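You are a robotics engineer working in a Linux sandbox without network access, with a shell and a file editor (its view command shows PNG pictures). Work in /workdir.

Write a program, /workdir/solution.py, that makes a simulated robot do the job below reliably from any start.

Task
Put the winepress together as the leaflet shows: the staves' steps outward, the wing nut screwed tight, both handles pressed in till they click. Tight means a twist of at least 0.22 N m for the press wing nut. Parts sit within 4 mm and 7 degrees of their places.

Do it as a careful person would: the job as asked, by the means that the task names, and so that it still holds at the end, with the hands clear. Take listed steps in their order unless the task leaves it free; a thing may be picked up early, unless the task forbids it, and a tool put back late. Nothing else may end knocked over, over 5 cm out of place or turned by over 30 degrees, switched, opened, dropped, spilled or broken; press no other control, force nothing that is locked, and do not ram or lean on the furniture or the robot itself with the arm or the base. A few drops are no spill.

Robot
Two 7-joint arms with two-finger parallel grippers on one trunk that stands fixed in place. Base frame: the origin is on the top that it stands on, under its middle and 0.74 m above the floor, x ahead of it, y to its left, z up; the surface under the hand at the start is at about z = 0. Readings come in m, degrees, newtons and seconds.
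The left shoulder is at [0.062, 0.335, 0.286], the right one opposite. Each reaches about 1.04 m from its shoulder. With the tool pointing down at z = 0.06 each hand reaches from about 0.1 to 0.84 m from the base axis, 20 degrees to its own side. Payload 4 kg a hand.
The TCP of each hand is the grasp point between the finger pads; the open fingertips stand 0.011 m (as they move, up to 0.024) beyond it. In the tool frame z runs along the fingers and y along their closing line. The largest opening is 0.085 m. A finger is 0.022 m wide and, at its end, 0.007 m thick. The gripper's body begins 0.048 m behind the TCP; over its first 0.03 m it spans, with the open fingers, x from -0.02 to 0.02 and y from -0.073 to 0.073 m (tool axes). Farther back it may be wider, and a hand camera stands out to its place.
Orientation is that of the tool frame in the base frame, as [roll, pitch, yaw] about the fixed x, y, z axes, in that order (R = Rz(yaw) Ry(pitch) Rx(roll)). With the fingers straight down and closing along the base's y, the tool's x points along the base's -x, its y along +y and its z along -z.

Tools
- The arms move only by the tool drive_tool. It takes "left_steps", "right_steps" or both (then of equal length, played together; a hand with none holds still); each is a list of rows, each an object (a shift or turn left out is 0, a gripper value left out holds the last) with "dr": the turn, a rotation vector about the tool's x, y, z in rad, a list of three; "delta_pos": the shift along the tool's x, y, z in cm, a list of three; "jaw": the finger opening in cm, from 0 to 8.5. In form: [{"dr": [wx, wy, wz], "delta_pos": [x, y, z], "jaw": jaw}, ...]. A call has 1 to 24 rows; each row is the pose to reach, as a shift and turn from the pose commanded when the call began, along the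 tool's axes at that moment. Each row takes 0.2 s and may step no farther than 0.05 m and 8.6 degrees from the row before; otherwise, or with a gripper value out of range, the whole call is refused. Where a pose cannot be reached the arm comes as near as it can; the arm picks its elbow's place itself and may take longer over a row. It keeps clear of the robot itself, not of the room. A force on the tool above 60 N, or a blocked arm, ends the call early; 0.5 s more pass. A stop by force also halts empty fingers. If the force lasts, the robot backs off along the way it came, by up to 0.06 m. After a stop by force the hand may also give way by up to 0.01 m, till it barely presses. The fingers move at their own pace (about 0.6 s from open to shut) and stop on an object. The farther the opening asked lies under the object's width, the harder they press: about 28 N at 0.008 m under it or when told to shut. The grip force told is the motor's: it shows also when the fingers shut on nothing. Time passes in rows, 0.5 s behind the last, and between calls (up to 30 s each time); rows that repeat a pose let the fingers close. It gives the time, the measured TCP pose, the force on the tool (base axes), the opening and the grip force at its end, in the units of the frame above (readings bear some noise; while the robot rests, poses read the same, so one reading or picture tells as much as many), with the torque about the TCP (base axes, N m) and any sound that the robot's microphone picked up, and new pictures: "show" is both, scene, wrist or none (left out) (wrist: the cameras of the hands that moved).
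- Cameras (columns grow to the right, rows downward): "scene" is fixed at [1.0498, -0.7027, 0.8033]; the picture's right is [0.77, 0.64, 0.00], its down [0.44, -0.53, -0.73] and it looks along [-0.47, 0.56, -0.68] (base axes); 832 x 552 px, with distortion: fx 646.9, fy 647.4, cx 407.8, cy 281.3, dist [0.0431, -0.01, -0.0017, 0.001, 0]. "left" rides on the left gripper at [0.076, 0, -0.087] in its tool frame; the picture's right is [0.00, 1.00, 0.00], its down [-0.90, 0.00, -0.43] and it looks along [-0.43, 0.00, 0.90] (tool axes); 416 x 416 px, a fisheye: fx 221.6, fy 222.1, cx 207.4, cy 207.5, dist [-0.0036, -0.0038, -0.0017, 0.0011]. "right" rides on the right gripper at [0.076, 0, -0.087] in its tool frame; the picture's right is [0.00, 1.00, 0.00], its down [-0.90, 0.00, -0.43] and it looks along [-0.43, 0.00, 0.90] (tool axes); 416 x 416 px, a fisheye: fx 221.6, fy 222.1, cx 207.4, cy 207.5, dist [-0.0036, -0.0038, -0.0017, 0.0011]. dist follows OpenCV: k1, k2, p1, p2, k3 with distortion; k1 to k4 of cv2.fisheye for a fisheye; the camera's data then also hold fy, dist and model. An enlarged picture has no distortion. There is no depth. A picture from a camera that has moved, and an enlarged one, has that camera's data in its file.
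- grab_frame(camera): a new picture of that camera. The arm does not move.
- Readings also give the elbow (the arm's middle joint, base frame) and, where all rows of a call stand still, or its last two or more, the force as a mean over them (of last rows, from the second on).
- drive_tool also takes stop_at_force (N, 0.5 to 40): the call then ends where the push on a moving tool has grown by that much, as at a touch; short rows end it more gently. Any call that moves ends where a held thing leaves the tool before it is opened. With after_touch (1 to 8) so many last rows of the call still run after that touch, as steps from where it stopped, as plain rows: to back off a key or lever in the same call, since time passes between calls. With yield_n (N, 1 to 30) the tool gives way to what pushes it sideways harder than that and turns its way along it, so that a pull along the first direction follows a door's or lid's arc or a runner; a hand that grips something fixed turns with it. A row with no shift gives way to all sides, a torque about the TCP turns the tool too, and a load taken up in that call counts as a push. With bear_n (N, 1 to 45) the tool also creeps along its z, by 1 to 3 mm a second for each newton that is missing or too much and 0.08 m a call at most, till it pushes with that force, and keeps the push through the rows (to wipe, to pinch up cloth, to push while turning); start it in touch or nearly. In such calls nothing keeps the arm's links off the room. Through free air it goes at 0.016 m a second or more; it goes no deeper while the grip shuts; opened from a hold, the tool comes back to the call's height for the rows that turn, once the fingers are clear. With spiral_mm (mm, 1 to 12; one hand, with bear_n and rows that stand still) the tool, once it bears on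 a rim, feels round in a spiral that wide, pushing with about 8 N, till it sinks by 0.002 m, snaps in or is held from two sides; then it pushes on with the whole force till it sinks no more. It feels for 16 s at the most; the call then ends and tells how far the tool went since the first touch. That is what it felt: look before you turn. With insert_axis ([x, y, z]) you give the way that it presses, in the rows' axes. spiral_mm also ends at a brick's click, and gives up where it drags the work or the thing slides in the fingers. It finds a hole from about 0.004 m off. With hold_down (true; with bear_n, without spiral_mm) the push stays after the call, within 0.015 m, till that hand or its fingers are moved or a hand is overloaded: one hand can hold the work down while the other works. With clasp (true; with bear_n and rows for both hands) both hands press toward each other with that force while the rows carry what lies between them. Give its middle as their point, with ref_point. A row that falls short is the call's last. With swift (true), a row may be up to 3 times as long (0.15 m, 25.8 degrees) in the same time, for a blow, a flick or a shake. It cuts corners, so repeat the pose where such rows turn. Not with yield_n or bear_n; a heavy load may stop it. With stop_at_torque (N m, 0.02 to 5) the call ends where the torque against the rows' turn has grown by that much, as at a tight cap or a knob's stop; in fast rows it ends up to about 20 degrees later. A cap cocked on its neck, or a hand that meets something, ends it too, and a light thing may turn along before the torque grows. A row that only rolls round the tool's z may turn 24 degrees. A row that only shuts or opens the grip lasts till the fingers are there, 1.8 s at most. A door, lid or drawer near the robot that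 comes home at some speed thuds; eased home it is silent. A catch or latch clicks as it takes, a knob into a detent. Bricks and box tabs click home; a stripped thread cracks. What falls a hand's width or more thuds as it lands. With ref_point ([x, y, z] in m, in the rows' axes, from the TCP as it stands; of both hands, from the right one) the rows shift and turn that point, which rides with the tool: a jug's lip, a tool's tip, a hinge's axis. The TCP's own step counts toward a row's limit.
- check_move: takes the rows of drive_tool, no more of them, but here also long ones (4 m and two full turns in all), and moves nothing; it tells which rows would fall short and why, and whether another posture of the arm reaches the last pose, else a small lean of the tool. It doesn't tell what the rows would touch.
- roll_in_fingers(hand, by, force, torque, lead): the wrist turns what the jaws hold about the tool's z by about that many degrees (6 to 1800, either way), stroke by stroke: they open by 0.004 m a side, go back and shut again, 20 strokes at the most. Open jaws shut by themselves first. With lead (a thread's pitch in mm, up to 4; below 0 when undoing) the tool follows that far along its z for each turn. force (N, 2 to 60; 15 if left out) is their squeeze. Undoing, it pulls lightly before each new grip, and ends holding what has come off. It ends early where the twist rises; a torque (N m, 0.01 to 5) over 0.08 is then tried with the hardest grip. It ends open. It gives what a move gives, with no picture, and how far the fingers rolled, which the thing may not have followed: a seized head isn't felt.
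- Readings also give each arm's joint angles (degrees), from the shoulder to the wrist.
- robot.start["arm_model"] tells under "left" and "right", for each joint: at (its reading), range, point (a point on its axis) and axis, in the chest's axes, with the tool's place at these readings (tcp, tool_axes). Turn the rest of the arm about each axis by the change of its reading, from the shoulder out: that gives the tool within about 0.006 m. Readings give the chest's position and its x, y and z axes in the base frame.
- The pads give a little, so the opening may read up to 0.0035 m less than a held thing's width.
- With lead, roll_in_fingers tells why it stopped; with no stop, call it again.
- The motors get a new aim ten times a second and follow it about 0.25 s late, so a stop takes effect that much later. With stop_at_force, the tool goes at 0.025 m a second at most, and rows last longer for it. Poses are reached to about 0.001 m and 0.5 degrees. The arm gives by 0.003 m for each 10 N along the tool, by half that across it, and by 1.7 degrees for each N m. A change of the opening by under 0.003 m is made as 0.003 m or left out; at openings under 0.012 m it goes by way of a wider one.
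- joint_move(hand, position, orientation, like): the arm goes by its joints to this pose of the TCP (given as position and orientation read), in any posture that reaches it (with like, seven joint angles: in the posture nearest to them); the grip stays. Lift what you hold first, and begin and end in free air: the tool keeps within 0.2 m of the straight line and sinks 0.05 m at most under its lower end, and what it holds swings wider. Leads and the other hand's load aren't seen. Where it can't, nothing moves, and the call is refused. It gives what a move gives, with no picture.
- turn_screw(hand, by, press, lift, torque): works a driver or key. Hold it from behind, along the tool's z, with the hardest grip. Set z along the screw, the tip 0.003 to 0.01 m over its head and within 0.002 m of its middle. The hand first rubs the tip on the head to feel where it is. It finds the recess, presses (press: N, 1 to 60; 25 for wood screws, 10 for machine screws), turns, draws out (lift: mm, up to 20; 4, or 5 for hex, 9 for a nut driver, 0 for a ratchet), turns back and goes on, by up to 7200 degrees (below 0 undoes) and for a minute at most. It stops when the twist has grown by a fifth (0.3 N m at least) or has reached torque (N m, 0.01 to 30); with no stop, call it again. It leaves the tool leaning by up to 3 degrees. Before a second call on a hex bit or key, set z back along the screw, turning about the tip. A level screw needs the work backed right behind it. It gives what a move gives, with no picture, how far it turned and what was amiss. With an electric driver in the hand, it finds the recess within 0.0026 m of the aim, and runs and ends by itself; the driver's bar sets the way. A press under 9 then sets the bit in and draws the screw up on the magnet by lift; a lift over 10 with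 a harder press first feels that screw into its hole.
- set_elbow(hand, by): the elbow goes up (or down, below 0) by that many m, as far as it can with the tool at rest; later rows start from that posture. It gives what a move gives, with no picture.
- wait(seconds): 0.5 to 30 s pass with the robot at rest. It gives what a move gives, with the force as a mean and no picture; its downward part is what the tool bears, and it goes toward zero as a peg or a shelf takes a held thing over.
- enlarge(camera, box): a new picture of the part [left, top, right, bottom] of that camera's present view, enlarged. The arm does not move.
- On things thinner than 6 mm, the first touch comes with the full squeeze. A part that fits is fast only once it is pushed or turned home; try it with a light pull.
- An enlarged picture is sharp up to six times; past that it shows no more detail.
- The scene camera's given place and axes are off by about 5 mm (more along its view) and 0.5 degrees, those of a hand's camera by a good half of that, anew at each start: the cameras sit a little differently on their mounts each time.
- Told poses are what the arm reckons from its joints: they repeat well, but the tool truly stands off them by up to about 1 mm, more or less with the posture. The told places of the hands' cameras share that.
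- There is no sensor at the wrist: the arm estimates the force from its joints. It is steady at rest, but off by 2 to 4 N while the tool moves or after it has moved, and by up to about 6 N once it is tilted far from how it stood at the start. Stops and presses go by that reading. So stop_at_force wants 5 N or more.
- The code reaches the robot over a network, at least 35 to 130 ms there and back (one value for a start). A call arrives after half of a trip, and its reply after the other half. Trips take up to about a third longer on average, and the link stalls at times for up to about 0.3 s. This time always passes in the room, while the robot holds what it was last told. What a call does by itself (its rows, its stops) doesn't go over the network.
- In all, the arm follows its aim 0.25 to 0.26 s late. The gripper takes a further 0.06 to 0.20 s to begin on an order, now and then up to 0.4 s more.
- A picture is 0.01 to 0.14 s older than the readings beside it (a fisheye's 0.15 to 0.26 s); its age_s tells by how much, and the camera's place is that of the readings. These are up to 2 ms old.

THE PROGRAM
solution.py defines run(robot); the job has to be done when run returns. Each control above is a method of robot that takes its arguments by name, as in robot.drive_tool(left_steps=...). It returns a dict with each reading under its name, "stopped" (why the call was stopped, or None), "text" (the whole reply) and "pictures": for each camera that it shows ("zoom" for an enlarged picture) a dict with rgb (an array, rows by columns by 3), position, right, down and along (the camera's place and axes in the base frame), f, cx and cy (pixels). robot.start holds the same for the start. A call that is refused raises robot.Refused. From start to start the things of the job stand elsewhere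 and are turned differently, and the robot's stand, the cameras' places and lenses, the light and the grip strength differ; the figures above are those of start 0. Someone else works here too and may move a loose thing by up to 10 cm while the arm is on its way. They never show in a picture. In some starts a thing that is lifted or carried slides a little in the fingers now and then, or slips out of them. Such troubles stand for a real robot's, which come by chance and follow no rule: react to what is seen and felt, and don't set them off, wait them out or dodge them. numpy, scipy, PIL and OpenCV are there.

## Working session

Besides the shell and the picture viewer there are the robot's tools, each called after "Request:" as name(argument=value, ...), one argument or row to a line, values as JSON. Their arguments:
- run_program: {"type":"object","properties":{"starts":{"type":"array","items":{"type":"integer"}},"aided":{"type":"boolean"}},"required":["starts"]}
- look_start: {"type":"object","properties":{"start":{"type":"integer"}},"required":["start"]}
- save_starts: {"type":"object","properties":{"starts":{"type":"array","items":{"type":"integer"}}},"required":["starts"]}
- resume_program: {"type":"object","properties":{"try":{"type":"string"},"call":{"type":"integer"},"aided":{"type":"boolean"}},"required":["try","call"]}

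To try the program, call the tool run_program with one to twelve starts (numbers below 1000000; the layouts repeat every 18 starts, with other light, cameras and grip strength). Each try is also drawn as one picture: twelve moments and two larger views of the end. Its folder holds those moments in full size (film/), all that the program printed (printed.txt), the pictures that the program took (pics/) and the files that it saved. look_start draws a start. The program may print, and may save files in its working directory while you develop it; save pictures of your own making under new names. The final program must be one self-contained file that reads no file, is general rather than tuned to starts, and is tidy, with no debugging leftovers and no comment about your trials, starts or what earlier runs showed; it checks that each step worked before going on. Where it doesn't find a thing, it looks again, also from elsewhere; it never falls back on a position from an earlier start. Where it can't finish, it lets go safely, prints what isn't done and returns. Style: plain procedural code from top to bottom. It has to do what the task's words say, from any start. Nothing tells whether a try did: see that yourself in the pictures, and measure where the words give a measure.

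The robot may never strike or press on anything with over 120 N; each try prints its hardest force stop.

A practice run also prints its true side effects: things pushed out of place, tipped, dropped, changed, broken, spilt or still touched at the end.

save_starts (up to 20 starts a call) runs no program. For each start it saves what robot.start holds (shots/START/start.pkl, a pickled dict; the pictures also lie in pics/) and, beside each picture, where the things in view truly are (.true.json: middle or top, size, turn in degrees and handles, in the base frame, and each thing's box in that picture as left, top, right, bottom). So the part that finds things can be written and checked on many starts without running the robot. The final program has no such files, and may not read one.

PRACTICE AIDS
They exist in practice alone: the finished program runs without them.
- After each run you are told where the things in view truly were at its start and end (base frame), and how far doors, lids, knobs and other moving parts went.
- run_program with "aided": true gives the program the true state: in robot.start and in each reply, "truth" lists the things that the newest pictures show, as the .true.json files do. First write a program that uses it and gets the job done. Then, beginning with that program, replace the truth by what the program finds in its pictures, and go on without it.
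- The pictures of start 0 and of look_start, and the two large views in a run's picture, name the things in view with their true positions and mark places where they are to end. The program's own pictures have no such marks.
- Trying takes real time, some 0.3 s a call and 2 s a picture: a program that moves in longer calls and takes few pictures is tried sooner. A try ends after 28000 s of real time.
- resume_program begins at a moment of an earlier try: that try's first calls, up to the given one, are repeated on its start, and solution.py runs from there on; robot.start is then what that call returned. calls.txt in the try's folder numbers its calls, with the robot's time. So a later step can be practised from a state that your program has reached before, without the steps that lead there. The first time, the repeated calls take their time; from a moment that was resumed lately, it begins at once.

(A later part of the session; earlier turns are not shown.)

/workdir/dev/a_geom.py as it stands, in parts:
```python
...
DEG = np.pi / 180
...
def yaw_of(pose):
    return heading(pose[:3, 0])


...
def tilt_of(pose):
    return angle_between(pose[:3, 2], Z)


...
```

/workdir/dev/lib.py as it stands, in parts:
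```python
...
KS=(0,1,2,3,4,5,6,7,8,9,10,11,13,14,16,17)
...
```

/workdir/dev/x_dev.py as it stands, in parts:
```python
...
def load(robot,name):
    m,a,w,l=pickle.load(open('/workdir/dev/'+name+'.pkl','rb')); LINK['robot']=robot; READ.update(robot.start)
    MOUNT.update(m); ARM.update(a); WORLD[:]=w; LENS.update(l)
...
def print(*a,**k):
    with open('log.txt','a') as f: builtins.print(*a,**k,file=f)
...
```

View /workdir/start0/pics/000_scene.png

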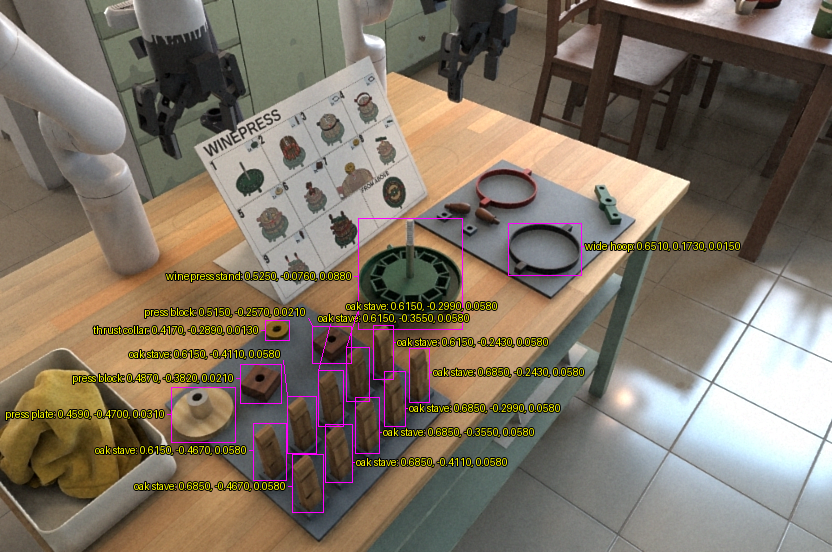

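```bash
cd /workdir; cat dev/mont.py; cat > /tmp/v.py <<'E'
exec(open('/workdir/dev/lib.py').read())
for k in KS:
    w,m=pickle.load(open(f'/workdir/dev/world{k}.pkl','rb'))
    s=f'{k}: '
    for b in w:
        if b['kind']=='stave': continue
        s+=f"{b['kind']}({b['pose'][0,3]*1000:.0f},{b['pose'][1,3]*1000:.0f},{b['pose'][2,3]*1000:.0f};{yaw_of(b['pose'])/DEG:.0f},{tilt_of(b['pose'])/DEG:.0f}) "
    print(s)
    print('    staves',[round(yaw_of(b['pose'])/DEG) for b in w if b['kind']=='stave'])
ims=[cv2.imread(f'/workdir/shots/{k}/pics/000_scene.png')[100:552,100:760] for k in range(18)]
rows=[np.hstack([cv2.resize(i,(495,339)) for i in ims[r*3:r*3+3]]) for r in range(6)]
cv2.imwrite('/workdir/pics/a.png',np.vstack(rows[:3])); cv2.imwrite('/workdir/pics/b.png',np.vstack(rows[3:]))
E
python3 /tmp/v.py
```

```text
import sys,cv2,numpy as np
def mont(ims,cols,out,size=None,labels=None):
    if size: ims=[cv2.resize(i,None,fx=size/max(i.shape[:2]),fy=size/max(i.shape[:2]),interpolation=cv2.INTER_CUBIC if size>max(i.shape[:2]) else cv2.INTER_AREA) for i in ims]
    H=max(i.shape[0] for i in ims);W=max(i.shape[1] for i in ims)
    rows=(len(ims)+cols-1)//cols
    o=np.zeros((rows*H,cols*W,3),np.uint8)
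    for k,i in enumerate(ims):
        o[k//cols*H:k//cols*H+i.shape[0],k%cols*W:k%cols*W+i.shape[1]]=i
        if labels: cv2.putText(o,str(labels[k]),(k%cols*W+3,k//cols*H+14),0,0.5,(0,255,255),1)
    cv2.imwrite(out,o)
if __name__=='__main__':
    cols=int(sys.argv[1]); size=int(sys.argv[2])
    mont([cv2.imread(f) for f in sys.argv[3:]],cols,'/workdir/pics/m.png',size,[f.split('/')[-1][:-4] for f in sys.argv[3:]])
0: stand(532,-80,-0;-120,0) mat(570,233,0;-3,0) rack(560,-354,-0;-0,0) leaflet(374,-29,-0;1,0) tub(367,-628,0;-0,0) collar(417,-289,9;0,1) plate(459,-470,9;-10,0) block(515,-257,8;-0,1) nut(679,372,9;134,1) block(487,-382,7;16,2) narrow(487,292,8;87,0) handle(542,182,15;-179,81) handle(426,160,15;19,84) wide(651,173,8;87,0) 
    staves [1, 2, 2, 1, 0, 1, 2, 0, -2, -1]
1: stand(508,-11,-0;-89,0) mat(560,274,0;1,0) rack(562,-305,-0;-0,0) leaflet(360,-17,0;3,0) tub(373,-578,-0;-0,0) collar(456,-278,10;-0,2) block(524,-258,8;-2,1) plate(475,-387,9;-0,0) nut(701,398,9;113,1) block(475,-153,6;25,11) narrow(434,317,7;17,1) wide(658,244,8;5,0) handle(472,197,18;11,84) handle(517,177,11;9,83) 
    staves [0, 0, 0, 1, 1, 1, 0, -1, 1, -1]
2: stand(530,6,-0;-84,0) mat(466,287,0;-1,0) rack(461,-305,0;0,0) leaflet(263,-12,0;-0,0) tub(267,-579,-0;0,0) collar(268,-276,1;0,1) block(415,-285,8;-0,1) plate(375,-387,8;-2,0) nut(562,378,9;32,1) handle(408,183,9;-20,0) wide(549,231,9;90,0) narrow(385,356,9;74,0) handle(343,183,9;-0,0) block(407,-149,1;88,13) 
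    staves [0, 1, 1, 1, 0, 1, 0, 2, 0]
3: stand(434,7,-0;87,0) mat(512,279,0;1,0) rack(509,-306,0;-0,0) leaflet(311,17,-0;-4,0) tub(319,-581,0;1,0) collar(314,-270,1;-0,1) plate(433,-408,9;-1,0) nut(645,419,7;106,1) block(465,-209,9;-1,1) handle(419,231,13;161,81) narrow(425,332,8;91,0) block(509,-295,9;74,2) wide(596,225,7;91,0) handle(425,203,16;-7,85) 
    staves [-1, -1, -1, -1, 0, -1, -1, 0, -1, -1]
4: stand(567,72,-0;-155,0) mat(561,374,0;-0,0) rack(564,-206,0;0,0) leaflet(364,41,0;4,0) tub(369,-480,0;0,0) plate(458,-316,9;0,0) block(516,-107,8;-0,0) collar(440,-216,9;0,1) block(537,-182,8;14,0) narrow(475,429,8;90,0) handle(506,269,9;-6,0) nut(673,532,8;159,11) wide(660,367,8;81,0) handle(548,306,16;179,84) 
    staves [1, 1, 1, 3, 0, 1, 0, 1, 1, 0]
5: stand(589,-25,-0;118,0) mat(514,281,0;1,0) rack(506,-308,0;0,0) leaflet(321,-74,0;0,0) tub(319,-578,0;0,0) collar(374,-293,10;-0,1) block(439,-285,9;13,2) plate(414,-409,10;2,0) nut(558,386,9;130,5) narrow(427,334,9;92,0) wide(600,228,9;92,0) block(404,-182,9;28,2) handle(377,201,17;17,84) handle(444,203,17;-98,85) 
    staves [1, 0, 0, 0, 2, 1, 0, 1, -1, 0]
6: stand(554,-25,-0;-152,0) mat(561,276,0;-0,0) rack(560,-304,0;1,0) leaflet(370,8,0;-0,0) tub(369,-578,-0;-0,0) collar(425,-289,11;-0,1) block(512,-207,9;1,1) plate(475,-388,10;0,0) nut(685,389,8;77,1) block(566,-277,9;7,3) handle(485,166,16;101,83) narrow(462,362,7;54,1) wide(645,221,9;90,0) handle(627,334,16;-180,84) 
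    staves [1, 2, 2, 2, 2, 1, 1, -1, 0, 1]
7: stand(426,-7,-0;81,0) mat(461,276,0;-0,0) rack(461,-304,0;-0,0) leaflet(264,-35,-0;2,0) tub(276,-578,0;-0,0) block(416,-283,8;-1,2) collar(313,-222,8;-0,0) plate(360,-380,8;-3,0) nut(616,437,7;48,7) narrow(375,331,9;90,0) handle(409,199,16;174,83) handle(444,174,16;87,84) block(407,-179,8;69,2) wide(545,221,9;90,0) 
    staves [-1, -1, -1, -1, -1, -1, -1, -1, -1, -1]
8: stand(566,1,-0;11,0) mat(511,276,0;-0,0) rack(511,-304,-0;0,0) leaflet(312,-25,-0;3,0) tub(319,-578,0;-0,0) collar(401,-215,9;-0,1) plate(426,-387,9;-1,0) nut(609,382,8;121,0) handle(442,227,13;-147,81) block(465,-207,8;0,1) narrow(399,346,9;25,0) wide(625,219,8;16,0) block(501,-283,9;73,2) handle(469,165,9;58,88) 
    staves [0, 0, 1, 0, 0, 1, 1, 3, 2, 0]
9: stand(528,-66,-0;-178,0) mat(560,226,0;-0,0) rack(559,-354,0;0,0) leaflet(369,-72,-0;-0,0) tub(367,-628,0;-0,0) collar(405,-263,9;0,1) block(526,-298,9;65,0) plate(474,-437,9;8,0) narrow(474,280,8;90,0) nut(672,384,7;21,11) handle(499,138,9;-0,1) block(519,-210,7;1,18) wide(628,186,7;89,0) handle(492,154,16;142,83) 
    staves [2, 1, 0, 1, 1, 1, 1, 2, 1, 2]
10: stand(581,-41,-0;-180,0) mat(516,297,0;3,0) rack(511,-305,0;0,0) leaflet(312,-79,-0;-4,0) tub(318,-574,0;-0,0) collar(375,-277,9;0,1) block(465,-285,8;0,2) plate(408,-378,9;5,0) nut(647,420,9;37,0) handle(465,189,9;12,1) handle(400,185,9;1,1) narrow(379,321,8;159,1) wide(601,232,9;86,0) block(422,-159,7;67,14) 
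    staves [1, 1, 0, 1, 1, 1, 1, 2, 1, 116]
11: stand(512,-2,-0;9,0) mat(533,269,0;-0,0) rack(509,-304,0;-0,0) leaflet(311,10,0;4,0) tub(318,-578,-0;0,0) collar(388,-294,11;0,1) plate(426,-387,10;0,0) block(465,-207,8;-0,1) nut(639,401,9;107,0) block(517,-312,9;15,1) handle(469,180,15;53,84) narrow(396,313,9;5,0) wide(615,254,8;176,0) handle(434,183,15;170,83) 
    staves [1, 1, 0, 178, 0, 180, 176, 0, 0, -180]
13: stand(600,-52,-0;82,0) mat(559,224,0;-0,0) rack(559,-356,0;0,0) leaflet(366,-91,-0;-2,0) tub(372,-631,0;0,0) plate(480,-465,9;-2,0) collar(417,-346,8;-0,0) block(513,-259,8;-0,1) block(495,-353,7;9,1) handle(438,118,8;-0,0) nut(668,380,6;170,18) narrow(473,279,7;90,0) handle(490,175,17;-13,85) wide(668,230,7;132,0) 
    staves [-1, -1, -1, -1, -1, -1, -1, -2, -1, -2]
14: stand(485,46,-0;84,0) mat(560,326,0;-0,0) rack(561,-254,0;0,0) leaflet(364,96,-0;-1,0) tub(374,-528,0;-0,0) plate(464,-334,9;-1,0) collar(366,-241,1;0,0) block(524,-212,8;33,2) nut(660,481,7;128,7) block(512,-120,8;82,1) narrow(474,380,9;90,0) handle(465,277,16;-47,84) handle(445,286,15;-101,83) wide(650,244,8;3,0) 
    staves [-1, -1, -1, -1, -1, -1, -1, -1, -1, -1]
16: stand(524,74,-0;-118,0) mat(511,375,0;-0,0) rack(510,-205,0;0,0) leaflet(309,48,0;-4,0) tub(320,-479,-0;0,0) collar(367,-104,10;-0,1) plate(409,-283,8;1,0) block(465,-185,7;0,1) handle(490,281,16;80,83) block(451,-91,7;3,3) nut(585,529,8;36,9) narrow(404,446,9;78,0) wide(594,319,9;90,0) handle(382,329,16;-49,85) 
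    staves [0, 0, 0, 1, 0, 1, 0, 0, 0, 1]
17: stand(563,18,-0;-157,0) mat(512,326,0;-0,0) rack(511,-254,0;0,0) leaflet(322,28,-0;-0,0) tub(320,-528,0;0,0) plate(439,-358,9;5,0) collar(312,-224,1;0,0) nut(578,459,8;127,1) block(466,-157,7;1,1) block(440,-244,7;82,2) wide(596,270,8;90,0) handle(431,268,17;-94,85) narrow(408,357,8;83,0) handle(471,194,15;69,83) 
    staves [1, 0, 1, 1, 0, 1, 1, 1, 1, 133]
```

View /workdir/pics/a.png

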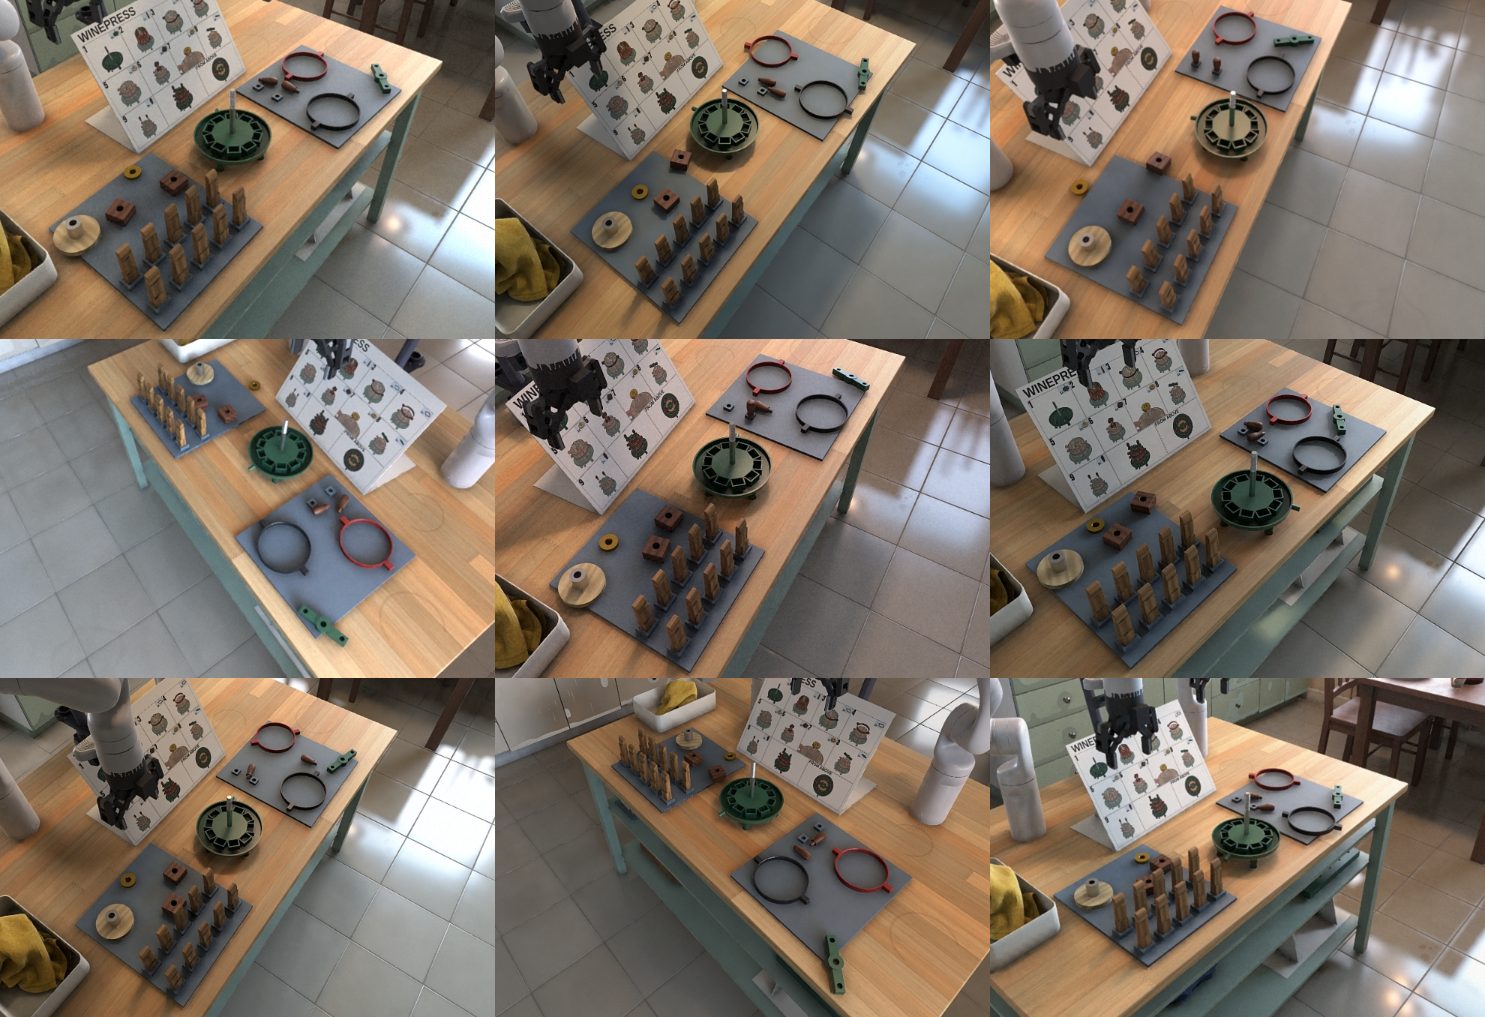

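View /workdir/pics/b.png

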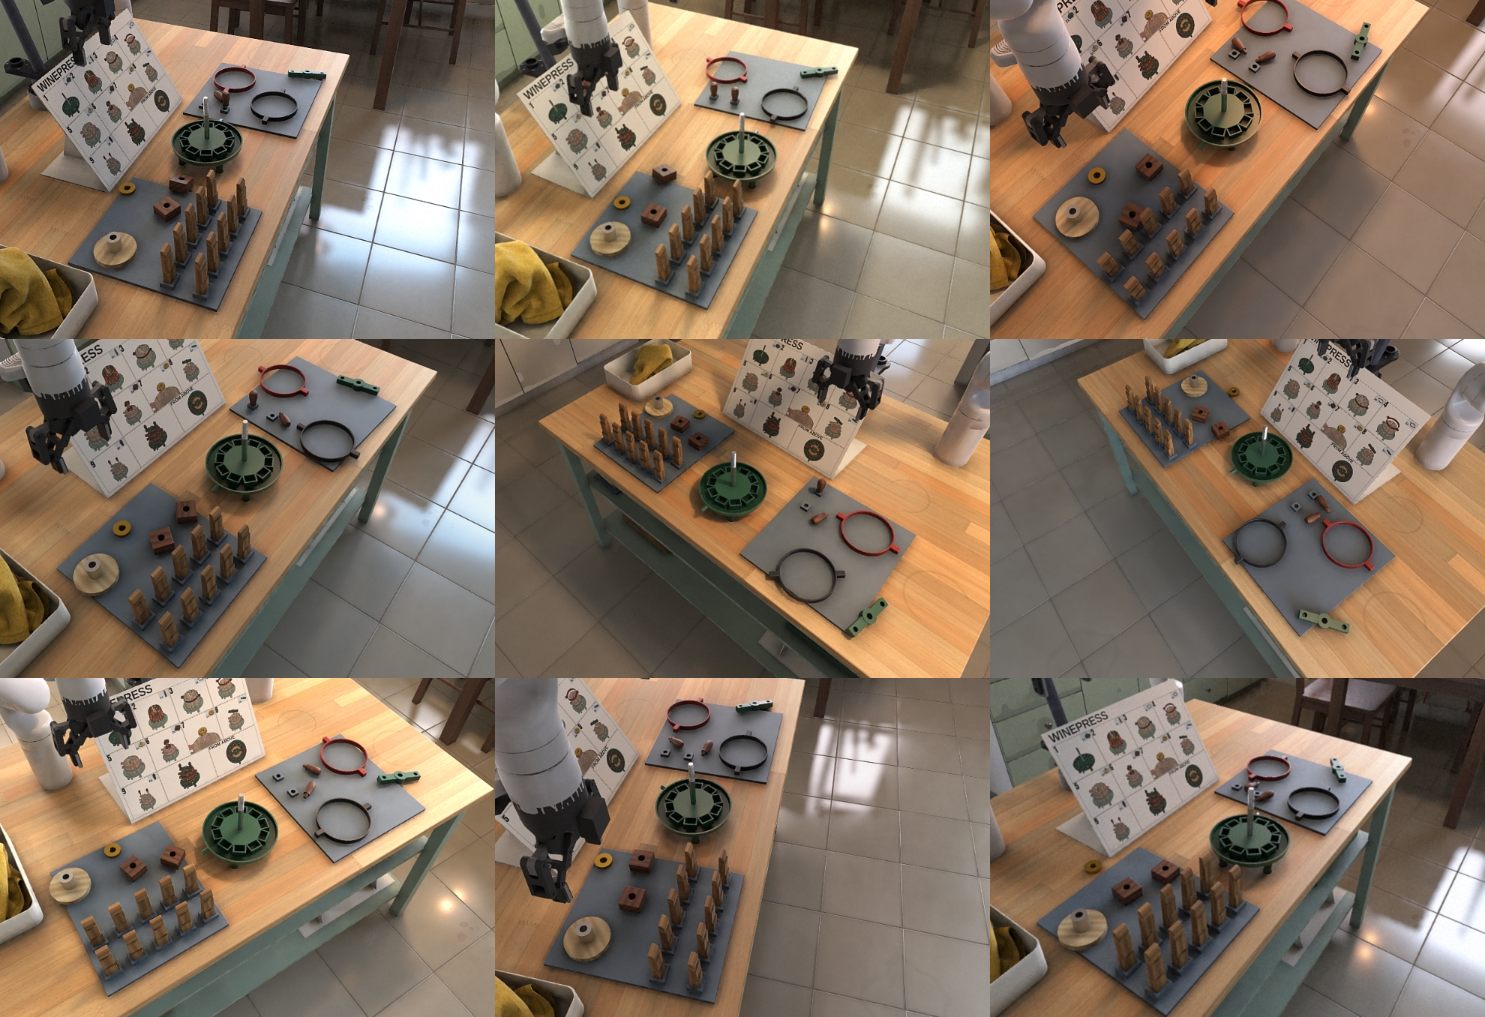

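```bash
cd /workdir; cat runs/018_start0/log.txt | cut -c1-200 | head -40; grep -n -i -B1 -A1 snap runs/019_start0/log.txt | cut -c1-260; grep -h -E "^(stroke|grip|  turned)" runs/017_start0/log.txt | cut -c1-330 | tail -9; python3 - <<'E'
import json,pickle
for k in (12,15):
    T=json.load(open(f'/workdir/shots/{k}/pics/000_scene.true.json'))['things']; print(k,[(t['name'],[round(c,3) for c in t['centre']]) for t in T if 'stand' in t['name']])
s=pickle.load(open('/workdir/shots/0/start.pkl','rb')); print(s.keys()); print(s['arm_model']['right']['range'])
E
```

```text
   nut 13.6 158.06 0.96 stand -120.1 [532.69 -80.73] 0.92 tool -6.6
   nut 13.5 158.49 0.97 stand -120.2 [532.87 -80.99] 0.91 tool 13.4
3 [0.15, 0.09, 0.0] [0.1 0.5 0.9] 0.032
6 [0.03, -0.03, -0.05] [ 0.2 -0.5  0.9] 0.0316
   nut 13.5 158.36 0.94 stand -120.1 [532.77 -80.82] 0.91 tool 7.4
9 [-0.08, -0.1, -0.06] [-0.8  1.1  1.1] 0.0316
12 [0.03, 0.04, -0.01] [0.1 0.4 0.5] 0.0312
   nut 13.5 158.25 0.96 stand -120.3 [532.69 -80.74] 0.93 tool 1.9
15 [0.16, 0.08, 0.12] [0.  0.  0.4] 0.0316
18 [0.19, 0.15, 0.14] [-0.3  1.   0.7] 0.032
   nut 13.5 158.51 0.93 stand -120.0 [532.94 -81.18] 0.92 tool -3.8
21 [0.1, 0.21, 0.12] [ 0.3  0.8 -0.1] 0.032
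24 [0.19, 0.18, 0.3] [-0.6  1.7  0.6] 0.032
   nut 13.4 158.28 0.96 stand -120.0 [532.78 -80.91] 0.94 tool -9.9
27 [0.42, 0.6, 0.93] [-0.8  1.5  0.3] 0.0324
30 [1.23, 1.42, 0.84] [-1.4  2.   0.4] 0.0328
   nut 11.1 158.22 0.91 stand -121.9 [532.61 -80.71] 0.92 tool -14.9
33 [1.14, 0.73, 1.13] [-1.8  0.9  0.5] 0.0328
36 [0.73, 0.6, 0.99] [-1.9  1.7  0.9] 0.0328
   nut 6.0 158.37 0.93 stand -126.1 [532.81 -80.47] 0.92 tool -20.1
39 [0.98, 0.88, 1.3] [-2.4  0.7  0.8] 0.0328
42 [0.66, 0.7, 0.54] [0.3 2.  1.2] 0.0328
   nut -0.9 158.35 0.92 stand -132.1 [533.16 -80.15] 0.92 tool -27.0
45 [0.75, 1.17, 0.57] [-2.   1.1  1.3] 0.0328
48 [0.76, 1.18, 0.89] [-2.2  0.7  1. ] 0.0328
   nut -7.0 158.43 0.92 stand -135.1 [533.11 -80.16] 0.87 tool -33.1
open t 916.0 [533.  -81.  184.6] F [-1.2  1.6  0.5] T [-0.21, -0.15, -0.06] o 0.046 0.2 | 
   nut -7.1 158.32 0.95 stand -138.0 [533.07 -80.  ] 0.92 tool -34.6
21-press10 t 970.0 [578.1 -86.3 240.6] F [0.4 0.4 8.2] T [-0.04, 0.03, 0.04] o 0.0 17.6 | 
22:press11 t 971.2 [578.1 -86.5 240. ] F [-0.7  1.1  8.5] T [-0.01, -0.02, 0.04] o 0.0 17.8 | heard: snap
23-press12 t 972.3 [578.2 -86.6 240. ] F [-0.9  1.1  9.6] T [0.0, -0.03, 0.04] o 0.0 17.9 | 
--
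65-press17 t 1048.1 [488.4 -74.6 240.9] F [-2.5  1.4 18.2] T [0.05, -0.14, -0.01] o 0.0 18.0 | 
66:press18 t 1049.2 [488.3 -74.  239.9] F [-3.6  2.8 18.8] T [0.15, -0.16, 0.03] o 0.0 18.1 | heard: snap
67-press19 t 1050.4 [488.3 -74.  239.9] F [-3.1  2.  19.8] T [0.14, -0.14, 0.02] o 0.0 18.4 | 
grip t 821.6 [532.2 -81.  186.4] F [-2.9 -0.1  0.7] T [0.03, -0.05, -0.07] o 0.032 27.9 | 
stroke7 t 825.8 [531.8 -80.8 185.5] F [-3.9  2.9  1.1] T [-0.13, -0.04, -0.08] o 0.032 28.0 | 
  turned 180 [  0.03   0.17 159.76] [-0.14  0.04 44.74] 0.95 -120.3 0.93 [-0.1, -0.12, -0.07]
grip t 835.2 [532.2 -81.5 186.1] F [-1.2  0.9  0.7] T [-0.11, -0.22, -0.08] o 0.032 27.7 | 
stroke8 t 839.4 [532.1 -80.4 185.2] F [-4.8  1.7  1.1] T [-0.18, -0.23, 0.0] o 0.032 28.1 | 
  turned 180 [ -0.16   0.16 158.89] [  -0.28    0.02 -134.91] 0.94 -120.2 0.91 [-0.2, -0.06, -0.17]
grip t 848.7 [532.3 -80.8 184.9] F [-2.   1.8  1.8] T [-0.01, -0.13, 0.05] o 0.032 27.8 | 
stroke9 t 851.8 [532.4 -81.1 184.4] F [0.4 0.2 1.3] T [-0.16, 0.08, -0.28] o 0.032 27.2 | stopped in row 13 (left hand): the torque grew by the amount asked; the commanded pose is now the measured one
  turned 112 [ -0.07   0.2  158.2 ] [  0.31  -0.31 112.6 ] 0.54 -119.9 0.91 [-0.1, 0.07, -0.05]
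12 [('winepress stand', [0.552, 0.03, 0.088])]
15 [('winepress stand', [0.503, -0.034, 0.088])]
dict_keys(['stopped', 'text', 'clock', 'left_position', 'left_orientation', 'left_force', 'left_torque', 'left_opening', 'left_grasp_force', 'left_joint angles', 'left_elbow', 'right_position', 'right_orientation', 'right_force', 'right_torque', 'right_opening', 'right_grasp_force', 'right_joint angles', 'right_elbow', 'chest position', 'chest axes', 'pictures', 'arm_model'])
[[-175.0, 175.0], [-126.0, 126.0], [-175.0, 175.0], [2.0, 145.0], [-175.0, 175.0], [-117.0, 117.0], [-175.0, 175.0]]
```

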